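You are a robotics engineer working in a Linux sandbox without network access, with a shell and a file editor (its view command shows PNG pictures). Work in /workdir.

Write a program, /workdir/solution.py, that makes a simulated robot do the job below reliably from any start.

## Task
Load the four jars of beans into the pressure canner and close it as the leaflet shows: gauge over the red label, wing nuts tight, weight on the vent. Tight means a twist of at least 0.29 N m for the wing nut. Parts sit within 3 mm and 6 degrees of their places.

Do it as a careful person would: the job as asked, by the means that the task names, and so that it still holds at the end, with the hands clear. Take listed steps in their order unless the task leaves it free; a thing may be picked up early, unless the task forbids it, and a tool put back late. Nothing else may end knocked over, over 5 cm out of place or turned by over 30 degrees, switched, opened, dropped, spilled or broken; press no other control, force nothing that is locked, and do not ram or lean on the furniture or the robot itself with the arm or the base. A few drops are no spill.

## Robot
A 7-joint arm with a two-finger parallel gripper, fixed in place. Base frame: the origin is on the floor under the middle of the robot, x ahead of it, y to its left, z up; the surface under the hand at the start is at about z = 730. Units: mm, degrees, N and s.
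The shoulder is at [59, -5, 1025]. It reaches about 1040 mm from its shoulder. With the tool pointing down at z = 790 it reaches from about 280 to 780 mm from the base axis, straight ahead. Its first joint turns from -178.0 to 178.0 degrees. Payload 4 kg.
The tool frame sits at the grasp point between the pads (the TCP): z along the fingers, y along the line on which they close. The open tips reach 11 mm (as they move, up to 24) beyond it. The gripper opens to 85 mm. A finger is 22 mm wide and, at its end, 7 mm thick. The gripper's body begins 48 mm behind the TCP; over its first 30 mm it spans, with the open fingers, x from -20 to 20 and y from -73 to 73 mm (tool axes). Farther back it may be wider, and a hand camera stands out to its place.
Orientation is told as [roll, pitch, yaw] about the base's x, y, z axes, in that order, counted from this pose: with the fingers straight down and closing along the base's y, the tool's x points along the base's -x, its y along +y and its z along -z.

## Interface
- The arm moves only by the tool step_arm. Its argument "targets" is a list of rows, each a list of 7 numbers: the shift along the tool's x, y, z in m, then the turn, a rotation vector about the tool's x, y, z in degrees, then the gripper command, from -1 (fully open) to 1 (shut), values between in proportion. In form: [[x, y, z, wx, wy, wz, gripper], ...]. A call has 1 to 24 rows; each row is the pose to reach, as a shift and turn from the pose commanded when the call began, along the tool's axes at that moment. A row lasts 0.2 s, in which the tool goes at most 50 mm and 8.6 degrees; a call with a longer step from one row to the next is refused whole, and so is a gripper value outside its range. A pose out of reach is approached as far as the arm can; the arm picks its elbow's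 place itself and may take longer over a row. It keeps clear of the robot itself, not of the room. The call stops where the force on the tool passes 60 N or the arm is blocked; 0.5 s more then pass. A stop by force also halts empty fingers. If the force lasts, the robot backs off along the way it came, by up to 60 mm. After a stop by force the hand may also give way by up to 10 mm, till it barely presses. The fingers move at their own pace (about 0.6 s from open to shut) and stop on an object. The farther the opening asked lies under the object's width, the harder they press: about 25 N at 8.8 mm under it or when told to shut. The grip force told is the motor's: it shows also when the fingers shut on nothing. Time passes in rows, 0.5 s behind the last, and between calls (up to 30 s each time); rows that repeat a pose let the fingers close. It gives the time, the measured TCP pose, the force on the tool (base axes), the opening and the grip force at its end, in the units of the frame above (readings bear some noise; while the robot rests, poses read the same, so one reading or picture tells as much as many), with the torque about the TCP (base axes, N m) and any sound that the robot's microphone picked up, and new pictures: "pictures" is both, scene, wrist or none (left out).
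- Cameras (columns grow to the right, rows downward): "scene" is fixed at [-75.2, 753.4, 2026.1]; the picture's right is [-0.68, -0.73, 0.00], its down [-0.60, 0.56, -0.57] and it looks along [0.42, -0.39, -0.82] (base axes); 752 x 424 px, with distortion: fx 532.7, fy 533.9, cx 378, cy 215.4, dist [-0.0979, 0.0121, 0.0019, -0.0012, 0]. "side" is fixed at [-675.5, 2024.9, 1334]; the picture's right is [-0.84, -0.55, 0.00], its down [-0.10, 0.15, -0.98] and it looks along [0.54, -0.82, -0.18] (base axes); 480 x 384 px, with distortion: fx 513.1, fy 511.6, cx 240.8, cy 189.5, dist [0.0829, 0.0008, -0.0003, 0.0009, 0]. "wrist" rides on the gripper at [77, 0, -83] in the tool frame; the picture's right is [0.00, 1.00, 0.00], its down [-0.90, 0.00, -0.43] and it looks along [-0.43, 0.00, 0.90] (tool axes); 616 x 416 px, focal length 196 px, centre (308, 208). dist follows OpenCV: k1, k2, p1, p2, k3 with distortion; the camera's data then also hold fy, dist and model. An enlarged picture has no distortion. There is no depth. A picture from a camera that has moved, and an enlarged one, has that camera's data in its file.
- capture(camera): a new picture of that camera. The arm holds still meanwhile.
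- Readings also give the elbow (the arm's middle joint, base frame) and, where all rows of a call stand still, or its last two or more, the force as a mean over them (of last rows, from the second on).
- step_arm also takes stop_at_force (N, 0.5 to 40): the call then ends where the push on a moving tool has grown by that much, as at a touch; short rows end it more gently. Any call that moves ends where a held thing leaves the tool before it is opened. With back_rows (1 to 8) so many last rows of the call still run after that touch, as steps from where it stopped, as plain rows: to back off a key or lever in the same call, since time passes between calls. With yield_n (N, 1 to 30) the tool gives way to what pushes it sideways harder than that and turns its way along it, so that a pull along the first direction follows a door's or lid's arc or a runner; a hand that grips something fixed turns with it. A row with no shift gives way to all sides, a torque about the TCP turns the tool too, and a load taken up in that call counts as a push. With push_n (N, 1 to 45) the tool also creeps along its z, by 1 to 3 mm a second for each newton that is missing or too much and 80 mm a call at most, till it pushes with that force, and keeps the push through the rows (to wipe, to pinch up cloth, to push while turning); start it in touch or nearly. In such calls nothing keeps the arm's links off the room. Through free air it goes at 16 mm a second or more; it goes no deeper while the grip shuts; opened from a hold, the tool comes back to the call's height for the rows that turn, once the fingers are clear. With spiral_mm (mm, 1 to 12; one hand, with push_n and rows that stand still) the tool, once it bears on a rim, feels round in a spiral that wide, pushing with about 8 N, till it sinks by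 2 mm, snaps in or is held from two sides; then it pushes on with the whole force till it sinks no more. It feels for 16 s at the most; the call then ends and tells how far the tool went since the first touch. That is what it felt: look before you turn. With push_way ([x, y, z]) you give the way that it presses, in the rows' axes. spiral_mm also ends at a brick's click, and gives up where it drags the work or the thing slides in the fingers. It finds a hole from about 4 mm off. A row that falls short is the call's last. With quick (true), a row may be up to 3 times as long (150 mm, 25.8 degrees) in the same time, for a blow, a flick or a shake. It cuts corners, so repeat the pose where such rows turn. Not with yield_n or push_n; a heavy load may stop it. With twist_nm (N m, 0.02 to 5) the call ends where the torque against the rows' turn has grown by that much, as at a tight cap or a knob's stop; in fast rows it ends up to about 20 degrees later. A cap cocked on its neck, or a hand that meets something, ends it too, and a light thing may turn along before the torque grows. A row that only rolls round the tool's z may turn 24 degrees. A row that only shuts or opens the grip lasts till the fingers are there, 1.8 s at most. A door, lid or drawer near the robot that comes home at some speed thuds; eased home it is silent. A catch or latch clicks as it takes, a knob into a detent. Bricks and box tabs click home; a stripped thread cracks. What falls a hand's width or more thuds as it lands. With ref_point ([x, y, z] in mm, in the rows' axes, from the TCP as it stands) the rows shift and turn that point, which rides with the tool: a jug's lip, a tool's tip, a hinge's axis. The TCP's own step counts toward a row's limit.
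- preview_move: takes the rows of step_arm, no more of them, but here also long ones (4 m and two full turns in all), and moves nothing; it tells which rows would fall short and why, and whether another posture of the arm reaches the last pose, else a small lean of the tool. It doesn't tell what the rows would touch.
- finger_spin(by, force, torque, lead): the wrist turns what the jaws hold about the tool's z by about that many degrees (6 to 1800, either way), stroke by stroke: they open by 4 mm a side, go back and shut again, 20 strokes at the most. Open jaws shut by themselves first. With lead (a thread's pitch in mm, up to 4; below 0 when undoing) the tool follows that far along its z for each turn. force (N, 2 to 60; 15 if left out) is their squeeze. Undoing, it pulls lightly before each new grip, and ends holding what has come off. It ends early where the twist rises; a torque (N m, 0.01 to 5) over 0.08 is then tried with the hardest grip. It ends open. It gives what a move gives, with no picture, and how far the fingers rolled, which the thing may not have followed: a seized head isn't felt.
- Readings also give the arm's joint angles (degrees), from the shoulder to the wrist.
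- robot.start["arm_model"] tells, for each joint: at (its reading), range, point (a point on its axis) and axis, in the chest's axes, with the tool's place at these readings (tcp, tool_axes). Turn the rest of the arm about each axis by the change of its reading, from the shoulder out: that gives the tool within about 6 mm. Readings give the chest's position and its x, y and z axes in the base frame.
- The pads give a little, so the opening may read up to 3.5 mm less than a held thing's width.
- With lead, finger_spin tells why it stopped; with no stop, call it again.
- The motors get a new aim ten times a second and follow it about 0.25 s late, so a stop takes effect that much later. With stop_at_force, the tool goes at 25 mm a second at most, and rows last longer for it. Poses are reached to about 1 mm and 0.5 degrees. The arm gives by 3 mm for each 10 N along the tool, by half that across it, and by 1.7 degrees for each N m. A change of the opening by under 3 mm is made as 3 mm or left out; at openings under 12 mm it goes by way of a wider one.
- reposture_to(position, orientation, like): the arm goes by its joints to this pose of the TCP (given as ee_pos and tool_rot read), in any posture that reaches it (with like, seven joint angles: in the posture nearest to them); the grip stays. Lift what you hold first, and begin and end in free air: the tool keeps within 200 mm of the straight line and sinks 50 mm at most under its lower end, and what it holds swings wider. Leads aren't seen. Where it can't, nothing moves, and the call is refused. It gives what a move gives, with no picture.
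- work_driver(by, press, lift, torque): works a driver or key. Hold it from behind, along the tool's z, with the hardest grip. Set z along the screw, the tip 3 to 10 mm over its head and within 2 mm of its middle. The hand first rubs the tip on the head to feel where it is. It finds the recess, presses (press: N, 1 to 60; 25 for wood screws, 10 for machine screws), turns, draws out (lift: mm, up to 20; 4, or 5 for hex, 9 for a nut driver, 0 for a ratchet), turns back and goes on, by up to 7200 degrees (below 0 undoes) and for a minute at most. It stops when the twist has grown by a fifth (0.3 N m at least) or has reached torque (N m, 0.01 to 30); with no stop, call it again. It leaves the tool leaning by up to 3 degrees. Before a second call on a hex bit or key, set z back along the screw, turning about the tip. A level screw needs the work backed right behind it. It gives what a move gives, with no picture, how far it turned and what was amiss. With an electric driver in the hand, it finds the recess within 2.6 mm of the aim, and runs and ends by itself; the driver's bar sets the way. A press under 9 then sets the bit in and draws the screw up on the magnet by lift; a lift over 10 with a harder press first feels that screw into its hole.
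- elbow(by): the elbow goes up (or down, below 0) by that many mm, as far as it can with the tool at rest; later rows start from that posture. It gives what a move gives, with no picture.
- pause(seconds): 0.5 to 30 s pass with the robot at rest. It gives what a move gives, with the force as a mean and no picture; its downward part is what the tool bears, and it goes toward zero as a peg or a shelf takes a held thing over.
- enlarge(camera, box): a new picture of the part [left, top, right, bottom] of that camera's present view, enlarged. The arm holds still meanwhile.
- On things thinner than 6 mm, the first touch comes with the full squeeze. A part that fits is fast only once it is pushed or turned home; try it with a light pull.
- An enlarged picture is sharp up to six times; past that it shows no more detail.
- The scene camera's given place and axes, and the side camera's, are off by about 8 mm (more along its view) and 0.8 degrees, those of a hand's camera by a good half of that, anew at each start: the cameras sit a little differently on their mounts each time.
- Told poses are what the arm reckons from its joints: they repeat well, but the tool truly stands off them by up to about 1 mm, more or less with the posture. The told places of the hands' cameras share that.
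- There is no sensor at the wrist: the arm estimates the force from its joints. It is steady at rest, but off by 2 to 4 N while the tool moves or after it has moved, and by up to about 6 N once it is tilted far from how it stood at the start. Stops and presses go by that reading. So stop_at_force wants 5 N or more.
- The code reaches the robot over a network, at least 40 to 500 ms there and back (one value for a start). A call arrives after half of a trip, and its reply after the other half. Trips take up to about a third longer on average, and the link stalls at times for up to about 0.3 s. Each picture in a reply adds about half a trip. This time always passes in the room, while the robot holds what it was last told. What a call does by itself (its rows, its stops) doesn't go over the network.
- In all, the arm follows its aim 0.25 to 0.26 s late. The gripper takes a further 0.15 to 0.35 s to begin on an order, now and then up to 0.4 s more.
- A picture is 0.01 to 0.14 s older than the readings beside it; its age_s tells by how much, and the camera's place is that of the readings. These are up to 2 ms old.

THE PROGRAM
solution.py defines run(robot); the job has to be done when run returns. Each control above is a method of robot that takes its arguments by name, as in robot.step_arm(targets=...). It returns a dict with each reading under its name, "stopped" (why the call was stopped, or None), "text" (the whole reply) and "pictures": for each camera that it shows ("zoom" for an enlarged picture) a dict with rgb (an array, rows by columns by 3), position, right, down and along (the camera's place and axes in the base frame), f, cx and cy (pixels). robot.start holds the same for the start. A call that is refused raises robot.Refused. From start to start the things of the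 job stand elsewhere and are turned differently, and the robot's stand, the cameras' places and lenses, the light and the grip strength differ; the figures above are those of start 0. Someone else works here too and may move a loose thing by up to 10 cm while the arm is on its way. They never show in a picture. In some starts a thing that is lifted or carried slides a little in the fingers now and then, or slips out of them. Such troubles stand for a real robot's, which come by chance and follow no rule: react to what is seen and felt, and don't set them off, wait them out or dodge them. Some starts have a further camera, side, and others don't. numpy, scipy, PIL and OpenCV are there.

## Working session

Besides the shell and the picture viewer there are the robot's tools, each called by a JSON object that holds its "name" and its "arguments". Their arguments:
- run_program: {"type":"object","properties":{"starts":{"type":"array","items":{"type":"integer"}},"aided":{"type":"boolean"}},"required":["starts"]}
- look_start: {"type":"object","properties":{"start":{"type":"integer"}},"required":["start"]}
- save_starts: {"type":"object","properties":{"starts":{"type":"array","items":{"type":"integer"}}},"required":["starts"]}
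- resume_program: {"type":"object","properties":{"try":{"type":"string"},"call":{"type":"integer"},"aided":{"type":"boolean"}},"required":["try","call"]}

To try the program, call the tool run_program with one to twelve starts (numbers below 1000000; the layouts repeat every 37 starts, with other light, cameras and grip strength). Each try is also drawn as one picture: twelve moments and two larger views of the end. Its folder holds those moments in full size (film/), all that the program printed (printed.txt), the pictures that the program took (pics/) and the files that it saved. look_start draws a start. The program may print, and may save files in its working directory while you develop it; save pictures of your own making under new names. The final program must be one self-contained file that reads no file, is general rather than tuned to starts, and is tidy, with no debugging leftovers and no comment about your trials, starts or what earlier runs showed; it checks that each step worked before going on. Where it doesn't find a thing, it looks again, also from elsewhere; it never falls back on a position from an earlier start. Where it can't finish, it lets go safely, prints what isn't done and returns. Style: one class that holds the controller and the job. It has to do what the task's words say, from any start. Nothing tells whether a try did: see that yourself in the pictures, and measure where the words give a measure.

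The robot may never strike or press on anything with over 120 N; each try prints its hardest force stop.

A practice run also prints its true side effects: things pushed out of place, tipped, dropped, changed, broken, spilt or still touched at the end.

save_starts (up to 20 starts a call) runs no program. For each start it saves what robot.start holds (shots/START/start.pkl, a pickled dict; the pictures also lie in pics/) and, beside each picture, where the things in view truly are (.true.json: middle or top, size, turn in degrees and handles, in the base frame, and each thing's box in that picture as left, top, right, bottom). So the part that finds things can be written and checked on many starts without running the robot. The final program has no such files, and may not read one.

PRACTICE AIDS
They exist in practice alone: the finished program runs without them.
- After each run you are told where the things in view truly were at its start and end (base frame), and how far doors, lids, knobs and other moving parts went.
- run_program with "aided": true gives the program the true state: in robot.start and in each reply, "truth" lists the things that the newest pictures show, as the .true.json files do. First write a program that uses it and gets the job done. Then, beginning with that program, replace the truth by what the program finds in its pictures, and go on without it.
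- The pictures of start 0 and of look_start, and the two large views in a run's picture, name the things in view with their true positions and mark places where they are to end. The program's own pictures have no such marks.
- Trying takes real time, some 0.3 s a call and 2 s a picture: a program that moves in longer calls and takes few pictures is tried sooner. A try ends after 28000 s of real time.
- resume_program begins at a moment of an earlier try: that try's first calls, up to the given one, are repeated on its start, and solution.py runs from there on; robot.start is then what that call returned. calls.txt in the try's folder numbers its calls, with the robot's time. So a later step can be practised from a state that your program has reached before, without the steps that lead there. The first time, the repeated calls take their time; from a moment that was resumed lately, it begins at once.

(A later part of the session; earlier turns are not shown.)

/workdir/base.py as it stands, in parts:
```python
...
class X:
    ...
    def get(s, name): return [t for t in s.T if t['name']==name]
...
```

```bash
cd /workdir; cat fit.py; cat mont.py; ls shots/0 shots/0/pics; cat shots/0/pics/*wrist*.json | head -120
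```

```text
import numpy as np, cv2, json, glob
from scipy.spatial.transform import Rotation as Rot
from scipy.optimize import least_squares
from scipy.ndimage import map_coordinates
np.set_printoptions(precision=2, suppress=True, linewidth=200)
def unit(a): return np.array([np.cos(np.radians(a)), np.sin(np.radians(a)), 0*np.asarray(a)]).T
class V:
    def __init__(s, f):
        d=json.load(open(f.replace('.png','.json'))); s.name=f
        s.bgr=cv2.imread(f); s.p=np.array(d['position']); s.A=np.array([d['right'],d['down'],d['along']]).T
        u,_,vt=np.linalg.svd(s.A); s.A=u@vt
        s.f,s.cx,s.cy=d['f'],d['cx'],d['cy']
        s.g=cv2.GaussianBlur(s.bgr.astype(np.float32),(0,0),0.8)
    def pose(s,c): return s.p+s.A@c[:3], s.A@Rot.from_rotvec(c[3:6],degrees=True).as_matrix()
    def proj(s,P,c):
        p,A=s.pose(c); q=(np.asarray(P)-p)@A
        return np.stack([s.cx+s.f*q[...,0]/q[...,2]-.5, s.cy+s.f*q[...,1]/q[...,2]-.5],-1)
    def back(s,uv,z,c):
        p,A=s.pose(c); d=A@np.array([(uv[0]+.5-s.cx)/s.f,(uv[1]+.5-s.cy)/s.f,1]); return p+d*(z-p[2])/d[2]
    def ortho(s,C,half,z,c,res=.5,yaw=0):
        t=np.arange(-half,half,res); X,Y=np.meshgrid(t,-t)
        e1,e2=unit(yaw),unit(yaw+90)
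        P=np.array([C[0],C[1],z])+X[...,None]*e1+Y[...,None]*e2
        uv=s.proj(P,c).astype(np.float32); return cv2.remap(s.bgr,uv[...,0],uv[...,1],cv2.INTER_CUBIC)
def circle(C,r,n=60,a0=0,a1=360):
    a=np.linspace(a0,a1,n,endpoint=False); return np.array(C)+r*unit(a), unit(a+90)
def line(A,B,n=10):
    A,B=np.array(A,float),np.array(B,float); t=np.linspace(0,1,n)[:,None]; return A+(B-A)*t, np.tile((B-A)/np.linalg.norm(B-A),(n,1))
def cat(L): return np.vstack([l[0] for l in L]), np.vstack([l[1] for l in L])
def edges(v,P,T,c,w):
    uv=v.proj(P,c); t=v.proj(P+.01*T,c)-uv; t/=np.linalg.norm(t,axis=1)[:,None]; n=np.c_[t[:,1],-t[:,0]]
    o=np.arange(-w-1,w+1.01,.5); q=uv[:,None]+o[None,:,None]*n[:,None]
    prof=np.stack([map_coordinates(v.g[...,k],[q[...,1],q[...,0]],order=1,mode='nearest') for k in range(3)],-1)
    g=np.linalg.norm(prof[:,2:]-prof[:,:-2],axis=-1); o=o[1:-1]
    k=np.argmax(np.sqrt(g)*np.exp(-.5*(o/w)**2),1); k=np.clip(k,1,len(o)-2); i=np.arange(len(k))
    for _ in range(3): k=np.clip(k+np.argmax([g[i,k-1],g[i,k],g[i,k+1]],0)-1,1,len(o)-2)
    a,b,d=g[i,k-1],g[i,k],g[i,k+1]; ok=(b>=a)&(b>=d)&(b>5)&(uv[:,0]>2)&(uv[:,1]>2)&(uv[:,0]<613)&(uv[:,1]<413)
    off=o[k]+.5*np.clip(.5*(a-d)/(a-2*b+d-1e-9),-1,1)
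    return uv+off[:,None]*n,n,ok
def fit(par,free,items,ws=(8,5,3,2,2)):
    "items: (view, model(par,view))"
    keys=list(free); 
    def mk(x): return {**par,**dict(zip(keys,x))}
    def cc(p): return np.array([p[f'c{i}'] for i in range(6)])
    x=np.array([par[k] for k in keys],float)
    for w in ws:
        p=mk(x); E=[edges(v,*m(p,v),cc(p),w) for v,m in items]
        def res(x):
            p=mk(x); return np.concatenate([((v.proj(m(p,v)[0],cc(p))-e)*n).sum(1)[ok] for (v,m),(e,n,ok) in zip(items,E)])
        r=least_squares(res,x,loss='cauchy',f_scale=max(.4,w/5),max_nfev=15); x=r.x
    p=mk(x); print('med res',np.median(abs(r.fun)),len(r.fun)); print({k:round(float(p[k]),2) for k in keys}); return p
def draw(v,P,c,im=None,col=(0,255,0),k=1):
    im=cv2.resize(v.bgr,None,fx=k,fy=k,interpolation=cv2.INTER_CUBIC) if im is None else im
    for u in (v.proj(P,c)+.5)*k-.5:
        if abs(u).max()<5000: cv2.circle(im,tuple(int(round(a)) for a in u),1,col,-1)
    return im
def tri(obs,c):
    M=np.zeros((3,3)); b=np.zeros(3)
    for v,uv in obs:
        p,A=v.pose(c); d=A@np.array([(uv[0]+.5-v.cx)/v.f,(uv[1]+.5-v.cy)/v.f,1]); d/=np.linalg.norm(d); N=np.eye(3)-np.outer(d,d); M+=N; b+=N@p
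    return np.linalg.solve(M,b)
import sys, cv2, numpy as np
def mont(files, out, cols=2, h=None):
    ims=[cv2.imread(f) if isinstance(f,str) else f for f in files]
    if h: ims=[cv2.resize(i,(int(i.shape[1]*h/i.shape[0]),h),interpolation=cv2.INTER_AREA if h<i.shape[0] else cv2.INTER_CUBIC) for i in ims]
    H=max(i.shape[0] for i in ims); W=max(i.shape[1] for i in ims)
    rows=(len(ims)+cols-1)//cols
    M=np.zeros((rows*H,cols*W,3),np.uint8)
    for k,i in enumerate(ims):
        M[k//cols*H:k//cols*H+i.shape[0],k%cols*W:k%cols*W+i.shape[1]]=i
    cv2.imwrite(out,M)
if __name__=='__main__':
    mont(sys.argv[4:],sys.argv[1],int(sys.argv[2]),int(sys.argv[3]))
shots/0:
pics
start.pkl

shots/0/pics:
000_scene.json
000_scene.png
000_scene.true.json
000_side.json
000_side.png
000_side.true.json
000_wrist.json
000_wrist.png
000_wrist.true.json
{"position": [405.7, -250.9, 1141.2], "right": [-0.0001, 1.0, 0.0009], "down": [0.9024, -0.0002, 0.4309], "along": [0.4309, 0.0008, -0.9024], "f": 196.4, "cx": 308.0, "cy": 208.0, "age_s": 0.043}{"time_s": 0.0, "things": [{"name": "canner pot", "centre": [577.0, 65.0, 813.0], "size": [276.0, 258.0, 167.0], "yaw": -90.0, "tilt": 0, "foot_top_z": [730.0, 897.0], "box": [400, 142, 616, 297]}, {"name": "jar rack", "centre": [585.0, 339.0, 792.0], "size": [200.0, 200.0, 124.0], "yaw": -86.0, "tilt": 0, "foot_top_z": [730.0, 854.0], "box": [570, 159, 616, 238]}, {"name": "bean jar", "centre": [437.0, 503.0, 782.0], "size": [58.0, 58.0, 104.0], "yaw": 96.0, "tilt": 0, "foot_top_z": [730.0, 834.0]}, {"name": "bean jar", "centre": [399.0, 99.0, 782.0], "size": [58.0, 58.0, 104.0], "yaw": -88.0, "tilt": 0, "foot_top_z": [730.0, 834.0], "box": [477, 89, 576, 133]}, {"name": "bean jar", "centre": [388.0, 329.0, 782.0], "size": [58.0, 58.0, 104.0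], "yaw": 128.0, "tilt": 0, "foot_top_z": [730.0, 834.0]}, {"name": "bean jar", "centre": [388.0, 215.0, 782.0], "size": [58.0, 58.0, 104.0], "yaw": 66.0, "tilt": 0, "foot_top_z": [730.0, 834.0], "box": [561, 83, 616, 125]}, {"name": "canner lid", "centre": [616.0, -240.0, 768.0], "size": [257.0, 259.0, 77.0], "yaw": -101.0, "tilt": 0, "foot_top_z": [730.0, 807.0], "box": [259, 160, 379, 261]}, {"name": "vent weight", "centre": [375.0, -274.0, 750.0], "size": [32.0, 32.0, 40.0], "yaw": -52.0, "tilt": 0, "foot_top_z": [730.0, 770.0], "box": [285, 86, 304, 108]}, {"name": "wing nut", "centre": [414.0, -49.0, 742.0], "size": [48.0, 24.0, 24.0], "yaw": 86.0, "tilt": 0, "foot_top_z": [730.0, 754.0], "box": [402, 115, 432, 129]}, {"name": "wing nut", "centre": [353.0, -100.0, 742.0], "size": [48.0, 24.0, 24.0], "yaw": -166.0, "tilt": 0, "foot_top_z": [730.0, 754.0], "box": [385, 65, 403, 99]}, {"name": "wing nut", "centre": [421.0, -160.0, 742.0], "size": [48.0, 24.0, 24.0], "yaw": 42.0, "tilt": 0, "foot_top_z": [730.0, 754.0], "box": [347, 114, 366, 137]}]}
```

```bash
cd /workdir; ls runs; for r in 007 008 009 010 011 012; do echo == $r; head -c 2500 runs/${r}_start0/printed.txt | cut -c1-220; done; ls runs/013_start0 runs/013_start0/pics | head -40
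```

```text
002_start0
003_start0
004_start0
005_start0
006_start0
007_start0
008_start0
009_start0
010_start0
011_start0
012_start0
013_start0
== 007
 180.5 [559.5, 65.8, 934.8] [-0.1, 0.0, 89.8] F [0.1, -1.9, -5.5] T [0.5, -0.02, 0.07] w 19.6 25.0 q [16.1, 31.8, 14.0, 84.9, -8.2, 64.1, -90.7]
nut 193.5 [422.0, -159.3, 759.8] [-0.4, -0.1, 42.1] F [0.3, -1.0, 2.0] T [0.15, 0.11, 0.03] w 24.0 25.3 q [-10.5, 39.2, 19.0, 117.4, -26.8, 27.1, -88.5]
 207.3 [493.1, 180.8, 934.6] [0.3, 0.1, -60.1] F [0.3, -0.5, 1.6] T [0.01, 0.04, 0.24] w 24.0 24.8 q [6.9, 29.7, -23.6, 91.2, 13.0, 61.5, 86.0]
  STOP stopped in row 13: the force on the tool changed by as much as was asked; the commanded pose now lies on the row's line, as far along as the tool got
touch 211.1 [493.5, 180.2, 925.3] [0.2, 0.1, -60.1] F [0.2, -0.5, 2.3] T [0.09, 0.12, 0.36] w 24.0 25.0 q [7.0, 30.4, -23.5, 92.1, 13.3, 60.1, 85.8]
clock: 213.9
ee_pos: [492.8, 179.9, 922.4]
tool_rot: [0.2, 0.0, -60.1]
ft_force: [0.4, -2.9, 2.0]
mean force: [-0.64, -2.4, 6.74]
ft_torque: [0.2, 0.03, 0.29]
width: 24.0
finger_force: 25.3
joint angles: [7.1, 30.5, -23.4, 92.5, 13.5, 59.6, 85.6]
elbow: [269.8, 20.0, 1389.0]
joints allow a turn abou
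push 213.9 [492.8, 179.9, 922.4] [0.2, 0.0, -60.1] F [0.4, -2.9, 2.0] T [0.2, 0.03, 0.29] w 24.0 25.3 q [7.1, 30.5, -23.4, 92.5, 13.5, 59.6, 85.6]
turn 215.4 [492.8, 179.7, 921.3] [0.0, 0.1, -89.8] F [-3.2, -4.0, 3.7] T [0.13, -0.28, 0.09] w 24.0 25.0 q [11.8, 29.6, -16.0, 92.6, 9.0, 58.9, 59.8]
turn 216.9 [492.1, 179.9, 920.5] [0.0, 0.0, -119.6] F [-2.7, -3.7, 5.8] T [0.11, -0.17, 0.16] w 24.0 24.7 q [16.7, 28.9, -8.6, 92.9, 4.9, 58.5, 33.6]
turn 218.3 [491.8, 180.3, 920.4] [0.0, -0.1, -149.6] F [-2.9, -4.5, 4.9] T [0.33, -0.02, 0.19] w 24.0 25.1 q [21.7, 28.6, -1.2, 93.0, 0.8, 58.5, 7.2]
turn 219.8 [491.9, 180.4, 919.9] [0.0, 0.0, -179.8] F [-3.6, -2.5, 4.6] T [0.05, -0.02, 0.25] w 24.0 24.5 q [26.7, 28.4, 6.1, 93.3, -3.4, 58.5, -19.2]
turn 221.3 [492.2, 180.9, 919.8] [0.1, -0.2, 150.5] F [-4.4, -3.5, 6.6] T [0.24, 0.07, 0.16] w 24.0 24.7 q [31.4, 28.8, 13.4, 93.2, -7.6, 59.1, -45.2]
turn 222.7 [492.4, 181.3, 919.9] [0.0, -0.1, 120.6] F [-2.7, -1.0, 6.0] T [0.14, 0.19, 0.22] w 24.0 24.7 q [36.3, 29.2, 20.8, 93.6, -11.7, 59.3, -71.4]
clock: 222.7
ee_pos: [492.4, 181.3, 919.9]
tool_rot: [0.0, -0.1, 120.6]
ft_force: [-2.7, -1.0, 6.0]
ft_torque: [0.14, 0.19, 0.22]
width: 24.0
finger_force: 24.7
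joint angles: [36.3, 29.2, 20.8, 93.6, -11.7, 59.3, -71.4]
elbow: [230.1, 118.2, 1390.7]
joints allow a turn about the tool's z of: [150.0, -310.0]
chest position: [-0.1, -0.2, 1024.7]
chest axes: [[1.0, 0.0, 0.0002], [0.0, 1.0, 0.0001], [
== 008
open 224.8 [492.3, 181.1, 920.0] [0.0, -0.1, 120.4] F [0.0, -0.1, 0.5] T [0.22, 0.09, 0.12] w 62.0 0.0 q [36.4, 29.2, 20.8, 93.7, -11.7, 59.3, -71.6]
shut 231.2 [492.5, 181.1, 920.3] [-0.3, -0.1, -59.8] F [-1.3, -1.2, 1.5] T [0.02, 0.23, -0.08] w 24.0 24.9 q [-16.2, 51.9, -75.9, 91.2, 51.2, 78.5, 54.3]
  STOP stopped in row 10: the torque grew by the amount asked; the commanded pose is now the measured one
turn 235.3 [493.4, 180.8, 919.8] [0.1, -0.1, -171.7] F [0.6, 0.0, 1.8] T [-0.09, 0.07, -0.03] w 24.0 25.2 q [-7.5, 38.1, -49.6, 91.6, 31.3, 65.2, -41.3]
clock: 235.3
ee_pos: [493.4, 180.8, 919.8]
tool_rot: [0.1, -0.1, -171.7]
ft_force: [0.6, 0.0, 1.8]
ft_torque: [-0.09, 0.07, -0.03]
width: 24.0
finger_force: 25.2
joint angles: [-7.5, 38.1, -49.6, 91.6, 31.3, 65.2, -41.3]
elbow: [312.9, -40.8, 1359.0]
joints allow a turn about the tool's z of: [220.0, -250.0]
chest position: [0.1, -0.1, 1024.7]
chest axes: [[1.0, 0.0, 0.0], [0.0, 1.0, 0.0], [0.0, 0.0, 1.0]]
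stopped in row 10: the torque grew by the amount asked; the commanded pose is now the measured one
clock: 237.1
ee_pos: [493.4, 180.7, 919.8]
tool_rot: [0.1, -0.1, -171.6]
ft_force: [-0.2, 0.6, 2.1]
mean force: [0.06, 0.53, 2.0]
ft_torque: [-0.07, 0.06, -0.01]
width: 24.0
finger_force: 25.2
joint angles: [-7.5, 38.2, -49.7, 91.6, 31.3, 65.2, -41.3]
elbow: [312.9, -40.8, 1359.0]
chest position: [0.1, -0.1, 1024.7]
chest axes: [[1.0, 0.0, 0.0], [0.0, 1.0, 0.0], [0.0, 0.0, 1.0]]
open 238.6 [493.4, 180.7, 919.8] [0.1, -0.1, -171.6] F [-0.2, 0.9, 1.8] T [-0.09, 0.05, 0.04] w 62.0 0.1 q [-7.5, 38.2, -49.7, 91.6, 31.3, 65.2, -41.3]
== 009
0 z 919.3 yaw -171.9 w 24.0 [0.2, 0.17, 0.14, 0.15, 0.15] [0.7, 0.7, 1.8, 0.7] 0.13 [([493.0, 180.0, 901.0], -169.0, [889.0, 913.0])]
1 z 918.8 yaw -171.5 w 24.0 [0.14, 0.22, 0.0, 0.06, 0.15] [0.8, 0.4, 2.0, 0.6] 0.11 [([493.0, 181.0, 900.0], 11.0, [888.0, 912.0])]
2 z 917.7 yaw -171.6 w 24.0 [0.16, 0.03, 0.21, 0.1, -0.03] [1.2, 1.2, 1.6, 1.3] -0.09 [([493.0, 181.0, 900.0], -169.0, [888.0, 912.0])]
3 z 916.8 yaw -171.6 w 24.0 [0.09, 0.2, 0.05, 0.03, 0.08] [0.5, 1.0, 1.7, 1.6] 0.1 [([493.0, 181.0, 899.0], 12.0, [887.0, 911.0])]
4 z 916.6 yaw -171.6 w 24.0 [0.08, 0.07, 0.16, 0.18, 0.2] [1.5, 1.4, 1.5, 0.7] 0.16 [([493.0, 181.0, 898.0], -168.0, [886.0, 910.0])]
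5 z 916.1 yaw -171.9 w 24.0 [0.07, 0.08, 0.26, 0.15, 0.19] [2.0, 0.5, 1.6, 2.1] 0.18 [([493.0, 181.0, 898.0], 13.0, [886.0, 910.0])]
6 z 915.3 yaw -172.4 w 23.6 [-0.01, 0.17, 0.11, 0.25, 0.08] [0.3, 1.9, 1.5, 0.1] 0.1 [([493.0, 181.0, 897.0], -166.0, [885.0, 909.0])]
7 z 914.9 yaw -172.9 w 23.6 [0.27, 0.16, 0.07, 0.01, 0.12] [0.4, 1.2, 1.5, 1.0] 0.01 [([493.0, 181.0, 897.0], 15.0, [885.0, 909.0])]
8 z 914.2 yaw -173.3 w 22.4 [0.18, 0.25, 0.09, 0.25, -0.06] [1.2, 1.3, 1.5, 3.6] -0.08 [([493.0, 181.0, 896.0], -152.0, [884.0, 908.0])]
9 z 914.0 yaw -173.2 w 22.0 [0.04, 0.11, 0.17, 0.15, 0.27] [2.5, 2.6, 1.7, 1.4] 0.11 [([493.0, 181.0, 895.0], 28.0, [883.0, 907.0])]
10 z 913.8 yaw -173.6 w 24.4 [0.12, 0.22, 0.08, 0.41, 1.4] [1.6, 1.6, 0.9, 2.7] 0.26 [([493.0, 181.0, 895.0], -136.0, [883.0, 907.0])]
== 010
nut 195.5 [417.0, -164.2, 760.7] [0.2, 22.2, -137.9] F [-1.0, -0.7, 1.7] T [0.12, -0.06, 0.04] w 24.0 24.6 q [-50.9, 40.8, -12.2, 122.7, -45.2, 20.1, 126.9]
  STOP stopped in row 13: the force on the tool changed by as much as was asked; the commanded pose now lies on the row's line, as far along as the tool got
touch 208.4 [685.7, 63.8, 921.0] [0.1, 22.2, -174.8] F [0.1, -1.7, 3.5] T [0.31, 0.18, 0.06] w 24.0 24.9 q [8.9, 35.1, 5.0, 85.8, -4.5, 37.1, 2.9]
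[([692.0, 64.0, 902.0], 5.0, 0)]
[([692.0, 64.0, 902.0], 5.0, 0)]
end 216.5 [683.9, 64.8, 926.6] [-16.2, -15.2, 52.3] F [0.4, -1.3, 2.6] T [0.12, 0.02, 0.24] w 32.5 0.5 q [29.2, 38.4, 39.0, 86.5, -36.2, 43.9, -108.6]
0 [([692.0, 64.0, 902.0], -89.0, 0)]
in 228.0 [683.1, 64.6, 925.0] [21.9, 0.0, -85.2] F [0.6, -1.8, 2.2] T [0.28, 0.11, 0.12] w 32.0 0.0 q [-3.3, 35.9, -15.4, 85.2, 15.9, 38.8, 76.7]
mid 234.2 [682.9, 64.8, 924.9] [-22.1, 0.1, 95.1] F [-1.9, -3.7, 2.2] T [0.43, 0.03, 0.16] w 32.5 0.8 q [24.1, 36.6, 29.8, 86.7, -28.1, 40.9, -69.4]
end 236.9 [683.7, 64.8, 926.4] [-15.9, -15.7, 52.1] F [0.0, 0.4, 3.7] T [0.09, -0.03, 0.01] w 32.0 0.6 q [29.7, 38.6, 40.4, 86.8, -38.2, 44.2, -107.1]
1 [([692.0, 64.0, 902.0], 91.0, 0)]
in 247.4 [684.1, 64.8, 924.3] [21.9, 0.2, -85.3] F [-0.3, -0.4, 2.5] T [0.09, -0.14, -0.03] w 32.0 0.0 q [-2.7, 36.0, -14.4, 85.0, 14.9, 38.8, 77.3]
mid 253.5 [682.8, 65.0, 924.3] [-21.9, 0.1, 95.0] F [-1.1, -3.6, 2.8] T [0.16, 0.12, 0.12] w 32.5 0.8 q [25.5, 37.1, 32.4, 86.7, -30.4, 41.7, -67.7]
end 256.3 [684.0, 64.5, 924.6] [-16.2, -15.4, 52.1] F [1.5, -0.2, 3.3] T [0.2, 0.0, 0.11] w 32.5 0.6 q [31.3, 39.4, 42.9, 86.9, -40.1, 44.8, -106.0]
2 [([692.0, 64.0, 901.0], -89.0, 0)]
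in 266.7 [683.3, 64.0, 923.4] [22.0, 0.3, -85.2] F [-0.8, -1.6, 2.0] T [0.32, -0.01, 0.26] w 32.0 0.1 q [-1.8, 35.7, -12.5, 85.4, 12.6, 38.1, 79.4]
mid 272.9 [683.5, 64.3, 923.3] [-21.9, 0.3, 95.1] F [-1.0, -3.6, 1.9] T [0.32, 0.08, 0.14] w 32.5 0.0 q [27.2, 37.8, 35.3, 86.6, -33.0, 42.5, -65.8]
end 275.6 [683.9, 64.8, 925.4] [-15.9, -15.4, 52.4] F [0.5, -0.2, 5.2] T [0.28, 0.1, 0.11] w 32.5 0.0 q [32.2, 40.1, 45.3, 86.7, -42.3, 46.3, -104.0]
3 [([692.0, 64.0, 900.0], 92.0, 0)]
in 286.0 [683.6, 64.5, 924.2] [22.0, 0.2, -85.1] F [-0.6, -1.9, 3.5] T [0.35, 0.23, 0.33] w 32.0 0.0 q [0.6, 35.3, -8.7, 85.4, 9.1, 37.9, 82.0]
mid 292.3 [683.5, 64.9, 923.0] [-21.9, 0.2, 95.2] F [-2.2, -3.5, 2.5] T [0.3, 0.14, 0.01] w 32.5 1.3 q [28.2, 38.3, 37.3, 86.7, -35.1, 43.1, -64.2]
end 295.1 [683.9, 63.9, 924.4] [-16.0, -15.4
== 011
  STOP stopped in row 20: the force on the tool changed by as much as was asked; the commanded pose now lies on the row's line, as far along as the tool got
touch 452.8 [683.8, 64.1, 911.7] [22.1, 0.1, -85.4] F [1.4, -0.8, 3.8] T [0.32, 0.4, 0.08] w 28.1 0.9 q [10.3, 35.6, 7.0, 87.0, -6.7, 35.7, 93.9]
tipz 889.1694323340271
 453.7 [682.9, 63.8, 914.3] [21.8, -0.2, -84.9] F [2.3, -1.4, 2.5] T [0.36, 0.21, 0.1] w 28.1 1.5 q [10.4, 35.4, 7.1, 86.5, -6.3, 36.6, 94.1]
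 455.6 [683.9, 65.3, 916.8] [16.9, 14.2, -123.0] F [0.8, -1.1, 3.6] T [0.31, -0.03, 0.17] w 28.1 1.1 q [15.8, 35.7, 16.3, 86.5, -16.4, 37.7, 61.6]
-130 -129.9 Tz 0.19 Tax 0.09 [1.4, -2.1, 4.4] 28.1 [682.3, 63.8, 914.7]  []
-136 -136.0 Tz 0.29 Tax 0.14 [1.7, -3.4, 4.7] 28.1 [683.8, 64.1, 914.1]  []
-142 -141.8 Tz 0.16 Tax 0.11 [1.4, -2.6, 3.9] 28.1 [682.9, 64.7, 914.8]  []
-148 -148.0 Tz 0.22 Tax 0.16 [1.8, -1.2, 5.0] 28.1 [683.4, 64.7, 915.3]  []
-154 -154.1 Tz 0.22 Tax 0.17 [1.5, -3.0, 4.4] 28.1 [683.1, 63.2, 915.6]  []
-160 -160.3 Tz 0.21 Tax 0.08 [0.8, -2.6, 3.5] 28.1 [682.5, 65.0, 914.9]  []
-166 -165.9 Tz 0.08 Tax -0.03 [0.9, -1.9, 4.3] 28.1 [683.8, 64.3, 914.9] [([692.0, 64.0, 895.0], 44.0), ([577.0, 65.0, 813.0], -90.0)] []
-172 -171.9 Tz 0.27 Tax 0.21 [-0.4, -2.7, 4.9] 28.1 [683.1, 63.9, 915.2] [([692.0, 64.0, 895.0], 38.0), ([577.0, 65.0, 813.0], -90.0)] []
-178 -177.9 Tz 0.04 Tax -0.08 [-1.4, -3.6, 4.4] 28.1 [682.9, 64.1, 914.7] [([692.0, 64.0, 895.0], 32.0), ([577.0, 65.0, 813.0], -90.0)] []
-184 -184.0 Tz 0.11 Tax -0.06 [-1.3, -4.7, 2.7] 28.1 [683.9, 64.1, 914.5] [([691.0, 64.0, 895.0], 27.0), ([577.0, 65.0, 813.0], -90.0)] []
-190 -190.0 Tz 0.18 Tax 0.01 [0.6, -3.6, 3.5] 28.1 [682.7, 65.2, 915.6] [([691.0, 64.0, 895.0], 21.0), ([576.0, 65.0, 813.0], -90.0)] []
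-196 -196.2 Tz 0.11 Tax -0.02 [0.2, -2.4, 3.7] 27.6 [682.5, 64.0, 914.5] [([691.0, 64.0, 895.0], 18.0), ([576.0, 65.0, 813.0], -90.0)] []
-202 -202.0 Tz 0.17 Tax 0.11 [-0.6, -3.6, 4.0] 28.1 [684.0, 63.7, 915.5] [([691.0, 64.0, 895.0], 16.0), ([576.0, 65.0, 813.0], -90.0)] []
-208 -207.7 Tz 0.12 Tax 0.03 [0.6, -3.6, 5.0] 28.1 [683.7, 63.9, 915.6] [([691.0, 64.0, 895.0], 11.0), ([576.0, 65.0, 813.0], -90.0)] []
-214 -214.1 Tz 0.26 Tax 0.12 [1.9, -4.8, 4.2] 29.1 [683.5, 63.9, 915.3] [([691.0, 64.0, 895.0], 7.0), ([576.0, 65.0, 813.0], -90.0)] []
-220 -220.0 Tz 0.21 Tax 0.10 [0.6, -2.8, 3.9] 32.0 [682.4, 65.4, 913.8] [([691.0, 64.0, 895.0], -1.0), ([576.0, 65.0, 813.0], -90.0)] []
-226 -225.2 Tz 0.48 Tax 0.40 [-2.4, -3.2, 3.6] 30.0 
== 012
[([692.0, 64.0, 895.0], -16.0, 0), ([577.0, 65.0, 813.0], -90.0, 0)]
  STOP stopped in row 4: the held thing left the tool; the commanded pose is now the measured one
 478.8 [686.4, 64.5, 918.6] [-14.7, 17.5, 143.4] F [-1.6, -1.3, 2.9] T [0.26, 0.02, 0.14] w 28.1 0.2 q [28.9, 38.9, 38.6, 87.4, -37.5, 42.0, -11.8]
[([692.0, 64.0, 895.0], -17.0, 0), ([577.0, 65.0, 813.0], -90.0, 0)]
wt 491.9 [375.6, -272.9, 763.4] [0.0, 0.1, 159.6] F [0.4, -0.3, 0.6] T [0.4, 0.03, 0.06] w 31.2 24.4 q [-18.5, 42.9, 33.2, 113.0, -39.7, 35.8, 57.6]
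 501.7 [622.8, 65.3, 962.2] [0.1, -0.1, -179.6] F [0.2, -0.4, -0.9] T [0.22, 0.14, 0.13] w 31.2 24.4 q [23.9, 41.3, 35.3, 67.1, -22.9, 78.3, 9.4]
  STOP stopped in row 20: the force on the tool changed by as much as was asked; the commanded pose now lies on the row's line, as far along as the tool got
touch 507.0 [622.7, 65.2, 936.5] [0.1, -0.1, -179.7] F [0.0, -1.8, 2.1] T [0.33, 0.0, 0.16] w 31.2 24.8 q [23.9, 42.4, 34.6, 70.0, -23.3, 74.4, 10.0]
[([622.0, 65.0, 923.0], -31.0, 0), ([577.0, 65.0, 813.0], -90.0, 0)]
  STOP stopped in row 8: the force on the tool changed by as much as was asked; the commanded pose now lies on the row's line, as far along as the tool got
touch 509.5 [622.5, 65.3, 936.5] [0.1, -0.1, -179.7] F [-0.3, -1.4, 3.1] T [0.34, 0.04, 0.12] w 31.2 25.5 q [23.8, 42.4, 34.4, 70.0, -23.2, 74.5, 9.9]
[([622.0, 65.0, 923.0], -31.0, 0), ([577.0, 65.0, 813.0], -90.0, 0)] taken
[([622.0, 65.0, 923.0], -31.0, 1), ([577.0, 65.0, 813.0], -90.0, 0)]
look 45.6 514.8 [647.3, 55.5, 1015.4] [-2.6, -14.9, 170.4] F [-0.3, 0.8, 0.6] T [-0.12, -0.07, 0.13] w 49.6 0.1 q [6.3, 58.0, 24.0, 20.6, -25.7, 117.4, -9.6]
look 1.5 524.1 [703.6, 346.9, 1012.0] [-0.2, -39.9, 24.8] F [-0.2, -2.6, 3.0] T [0.21, 0.39, 0.24] w 49.6 0.2 q [57.4, 42.3, 52.3, 78.5, -54.2, 39.1, -147.3]
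runs/013_start0:
calls.txt
film
film.png
pics
printed.txt
solution.py

runs/013_start0/pics:
389_wrist.json
389_wrist.png
391_wrist.json
391_wrist.png
393_wrist.json
393_wrist.png
395_wrist.json
395_wrist.png
397_wrist.json
397_wrist.png
399_wrist.json
399_wrist.png
401_wrist.json
401_wrist.png
403_wrist.json
403_wrist.png
405_wrist.json
405_wrist.png
407_wrist.json
407_wrist.png
409_wrist.json
409_wrist.png
411_wrist.json
411_wrist.png
413_wrist.json
413_wrist.png
415_wrist.json
415_wrist.png
```

View /workdir/start0/pics/000_scene.png

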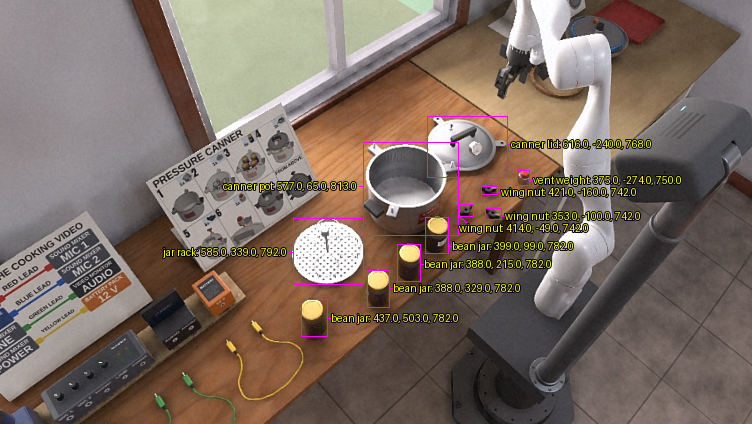

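```bash
cd /workdir; df -h . | tail -1; cat > tmp/lay.py <<'E'
import json,glob,pickle,numpy as np
np.set_printoptions(precision=0,suppress=True,linewidth=220)
def unit(a): return np.array([np.cos(np.radians(a)), np.sin(np.radians(a))])
L={}
for s in range(20):
    T=[]
    for f in sorted(glob.glob(f'shots/{s}/pics/*.true.json')):
        for t in json.load(open(f))['things']:
            if not any(u['name']==t['name'] and u['centre']==t['centre'] for u in T): T.append(t)
    st=pickle.load(open(f'shots/{s}/start.pkl','rb'))
    o=[]
    for t in T:
        c=np.array(t['centre'][:2]); y=t['yaw']; n=t['name']
        k={'canner pot':'pot','canner lid':'lid','jar rack':'rack','bean jar':'jar','wing nut':'nut','vent weight':'weight'}.get(n)
        if k is None: continue
        if k=='pot': y+=90; c=c-17*unit(y)
        if k=='lid': y+=90; c=c-16.5*unit(y)
        if k=='rack': y+=45
        o.append((k,float(c[0]),float(c[1]),float(y)))
    L[s]=o
    def d(k): return ' '.join('%d/%d/%d'%(np.hypot(x-60,y),np.degrees(np.arctan2(y,x-60)),(w-np.degrees(np.arctan2(y,x-60))+180)%360-180) for kk,x,y,w in o if kk==k)
    print(s,'pot',d('pot'),'lid',d('lid'),'rack',d('rack'),'|',st['ee_pos'],st['tool_rot'],np.array(st['joint angles']),len(o))
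json.dump(L,open('tmp/layouts.json','w'))
print(st['arm_model']); print(st.keys())
E
python3 tmp/lay.py
```

```text
/dev/vda        252G  1.6G   80G   2% /
0 pot 504/7/-7 lid 589/-23/12 rack 624/32/-73 | [482.0, -251.4, 1059.1] [0.0, 0.0, 0.0] [ -12.   27.   32.   72.  -14.   85. -138.] 11
1 pot 678/50/-5 lid 746/26/17 rack 799/72/-93 | [412.3, 201.9, 1089.5] [-0.1, -0.1, -0.1] [  0.  17. -40.  83.  11.  84. 139.] 11
2 pot 595/35/6 lid 843/14/-135 rack 666/62/-47 | [287.8, 242.3, 1122.2] [0.0, 0.0, 0.1] [ 46.   2.  -1.  90.   0.  88. 134.] 11
3 pot 535/42/7 lid 687/12/-13 rack 607/68/-70 | [453.9, 74.5, 1115.9] [0.0, 0.0, 0.0] [-32.  22. -65.  79.  20.  91. 149.] 11
4 pot 565/51/-6 lid 768/24/-35 rack 711/77/115 | [369.1, 226.2, 1095.7] [0.0, 0.0, 0.0] [ 18.  11. -23.  86.   4.  84. 140.] 11
5 pot 635/46/-5 lid 735/22/-62 rack 739/74/-153 | [336.7, 313.1, 1063.4] [0.0, -0.1, 0.0] [ 49.  15.   1.  86.  -0.  79. 132.] 11
6 pot 591/40/7 lid 859/16/85 rack 615/67/-70 | [446.3, 106.6, 1093.1] [0.0, 0.2, 0.0] [-30.  25. -69.  82.  23.  88. 142.] 11
7 pot 701/52/167 lid 730/26/21 rack 821/75/173 | [371.8, 311.8, 1064.9] [-0.1, 0.0, 0.0] [ 45.  18.   1.  81.  -0.  81. 135.] 11
8 pot 593/41/100 lid 758/18/39 rack 674/67/-62 | [243.4, 389.9, 1084.8] [0.0, 0.0, 0.0] [ 73.  16.  12.  80.  -3.  84. 118.] 11
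9 pot 585/52/-5 lid 695/21/71 rack 759/80/-178 | [483.8, 246.1, 1047.7] [-0.1, 0.0, 0.2] [ 16.  27. -24.  73.  11.  82. 141.] 11
10 pot 673/41/1 lid 768/17/15 rack 754/63/-60 | [176.1, 424.7, 1050.6] [0.0, 0.0, 0.0] [ 75.  18.   1.  83.  -0.  78. 106.] 11
11 pot 555/4/0 lid 724/-24/-10 rack 702/29/-134 | [442.9, -122.2, 1102.0] [0.0, 0.0, 0.1] [  -2.   12.   21.   83.   -4.   86. -158.] 11
12 pot 568/7/-11 lid 702/-19/-153 rack 671/31/-76 | [413.6, -312.0, 1041.4] [-0.1, -0.1, 0.0] [ -28.   23.   21.   79.   -8.   79. -131.] 11
13 pot 618/44/0 lid 734/20/-161 rack 720/70/-71 | [317.2, 401.7, 1029.0] [0.0, 0.0, -0.1] [ 58.  24.   1.  79.  -0.  77. 123.] 11
14 pot 509/7/-10 lid 603/-23/15 rack 698/30/17 | [459.1, 22.2, 1090.0] [0.0, 0.0, 0.0] [-46.  37. -90.  83.  37.  96. 139.] 11
15 pot 597/52/-6 lid 698/26/10 rack 749/75/-76 | [428.9, 167.4, 1100.6] [0.1, -0.1, -0.1] [ -9.  18. -47.  81.  13.  87. 143.] 11
16 pot 580/51/0 lid 665/20/-41 rack 716/75/-86 | [318.6, 332.0, 1106.5] [0.0, 0.0, 0.0] [ 53.  15.   2.  78.  -0.  87. 128.] 11
17 pot 579/46/-6 lid 700/18/116 rack 695/71/-79 | [180.8, 422.8, 1060.4] [0.0, 0.0, 0.0] [ 74.  18.   0.  82.   0.  80. 106.] 11
18 pot 627/49/-4 lid 753/15/-156 rack 759/73/159 | [350.9, 297.6, 1092.9] [0.1, -0.1, 0.1] [ 44.  14.  -2.  81.   0.  84. 134.] 11
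19 pot 684/42/5 lid 794/19/-86 rack 759/65/-44 | [462.9, -34.8, 1047.8] [0.0, -0.1, -0.1] [122. -44.  83.  92.  43.  93. 141.] 11
{'at': [122.22, -43.64, 82.72, 92.09, 43.32, 93.41, 141.0], 'range': [[-175.0, 175.0], [-126.0, 126.0], [-175.0, 175.0], [2.0, 145.0], [-175.0, 175.0], [-117.0, 117.0], [-175.0, 175.0]], 'point': [[60.0, 0.0, -128.4], [64.5, 2.9, 0.0], [147.4, -116.6, 152.2], [221.6, -236.0, 308.8], [380.3, -101.8, 325.9], [462.5, -35.2, 332.4], [462.6, -34.9, 164.9]], 'axis': [[0.0, 0.0, 1.0], [-0.846, -0.5332, 0.0], [-0.368, 0.5839, -0.7236], [-0.49, 0.5397, 0.6846], [-0.7763, -0.6274, -0.061], [-0.6285, 0.7778, -0.0002], [-0.0014, -0.0008, 1.0]], 'slides': [False, False, False, False, False, False, False], 'tcp': [462.8, -34.8, 22.9], 'tool_axes': [[-1.0, 0.001, -0.0014], [0.001, 1.0, 0.0008], [0.0014, 0.0008, -1.0]]}
dict_keys(['stopped', 'text', 'clock', 'ee_pos', 'tool_rot', 'ft_force', 'ft_torque', 'width', 'finger_force', 'joint angles', 'elbow', 'chest position', 'chest axes', 'pictures', 'arm_model'])
```

```bash
cd /workdir; python3 mont.py tmp/m.png 3 380 shots/{1,3,7,8,12,19}/pics/000_scene.png
```

```text
(no output)
```

View /workdir/tmp/m.png

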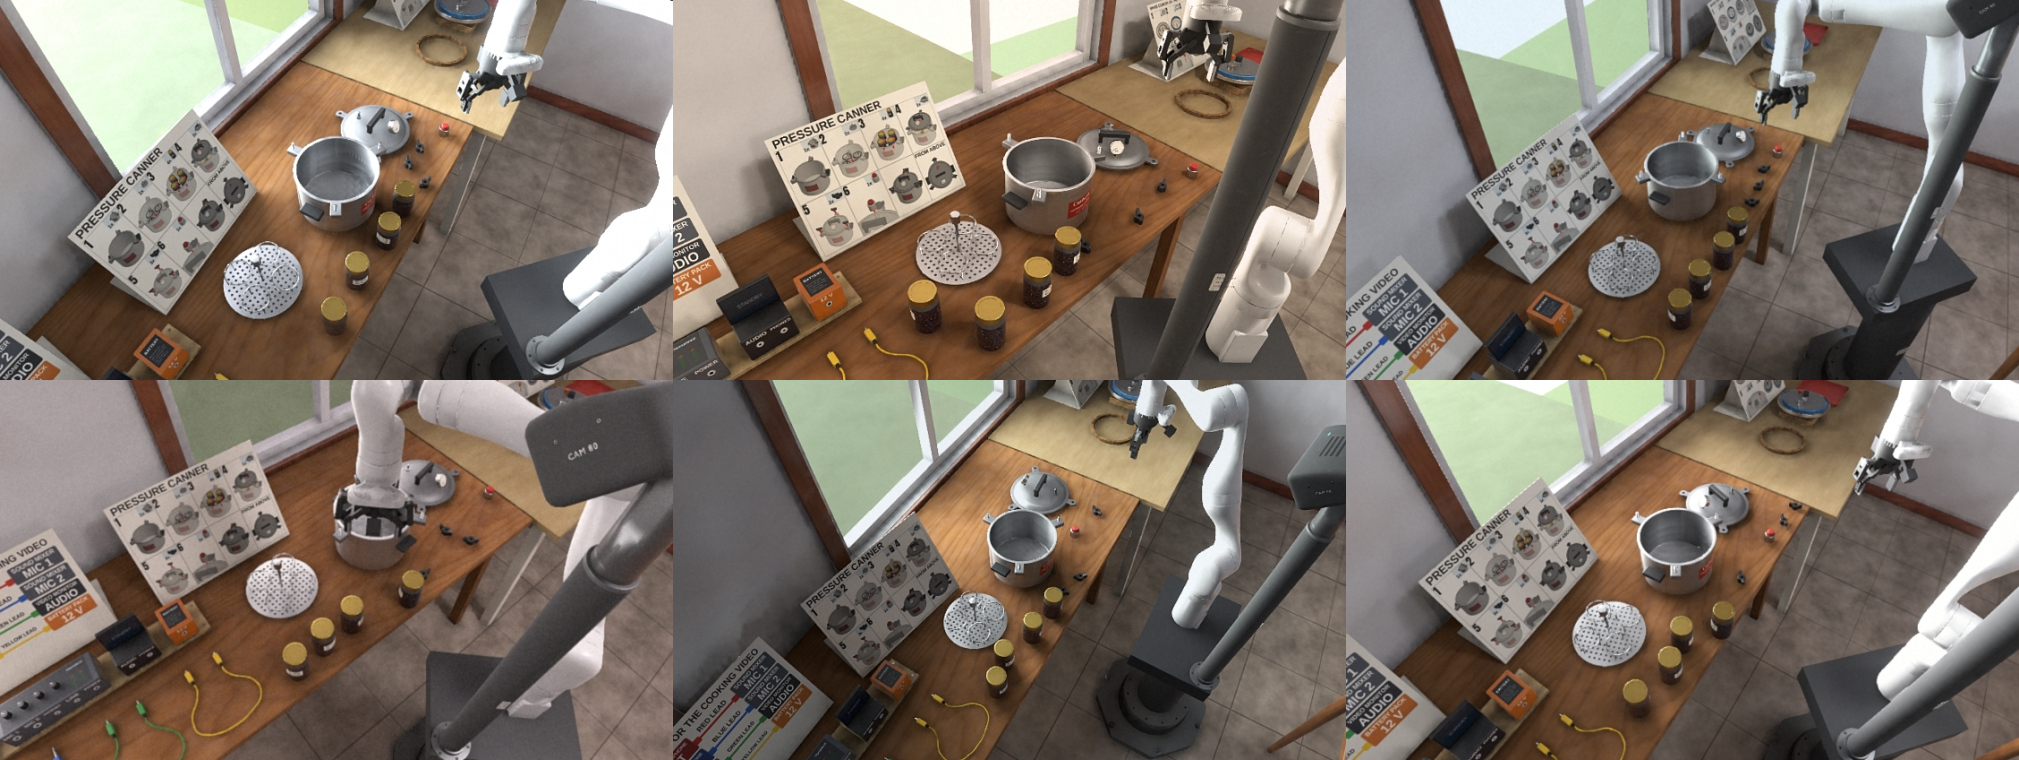

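```bash
cd /workdir; for r in 002 003 004 005 006; do echo $r $(ls runs/${r}_start0/pics/*.png | xargs -n1 basename | tr '\n' ' '); done; python3 mont.py tmp/m.png 6 220 $(ls runs/003_start0/pics/*zoom.png runs/002_start0/pics/*zoom.png| head -36)
```

```text
002 000_scene.png 000_side.png 000_wrist.png 001_zoom.png 002_zoom.png 003_zoom.png 004_zoom.png 005_zoom.png 006_zoom.png 007_zoom.png 008_zoom.png
003 000_scene.png 000_side.png 000_wrist.png 004_wrist.png 005_zoom.png
004 000_scene.png 000_side.png 000_wrist.png 004_wrist.png 005_zoom.png 007_wrist.png 008_zoom.png 011_wrist.png 012_zoom.png 015_wrist.png 016_zoom.png 018_wrist.png 019_zoom.png 022_wrist.png 023_zoom.png 025_wrist.png 026_zoom.png 029_wrist.png 030_zoom.png 034_wrist.png 035_zoom.png 037_wrist.png 038_zoom.png 041_wrist.png 042_zoom.png 044_wrist.png 045_zoom.png 048_wrist.png 049_zoom.png 053_wrist.png 054_zoom.png
005 000_scene.png 000_side.png 000_wrist.png 001_zoom.png 002_zoom.png 006_wrist.png 007_zoom.png 009_wrist.png 010_zoom.png 013_wrist.png 014_zoom.png 016_wrist.png 017_zoom.png 021_wrist.png 022_zoom.png 025_wrist.png 026_zoom.png 029_wrist.png 030_zoom.png 034_wrist.png 035_zoom.png 037_wrist.png 038_zoom.png 041_wrist.png 042_zoom.png 044_wrist.png 045_zoom.png 048_wrist.png 049_zoom.png 051_wrist.png 052_zoom.png 056_wrist.png 058_zoom.png 060_wrist.png 061_zoom.png 064_wrist.png 065_zoom.png 067_wrist.png 068_zoom.png 071_wrist.png 073_wrist.png 075_wrist.png
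006 000_scene.png 000_side.png 000_wrist.png 013_wrist.png 015_wrist.png 018_wrist.png 023_wrist.png 026_wrist.png 030_wrist.png 039_wrist.png 046_wrist.png 051_wrist.png 054_wrist.png 057_wrist.png 066_wrist.png 073_wrist.png 078_wrist.png 081_wrist.png 084_wrist.png 092_wrist.png 100_wrist.png 105_wrist.png 107_wrist.png 111_wrist.png 119_wrist.png 126_wrist.png 131_wrist.png 133_wrist.png 137_wrist.png 144_wrist.png 146_wrist.png 148_wrist.png 153_wrist.png 155_wrist.png
```

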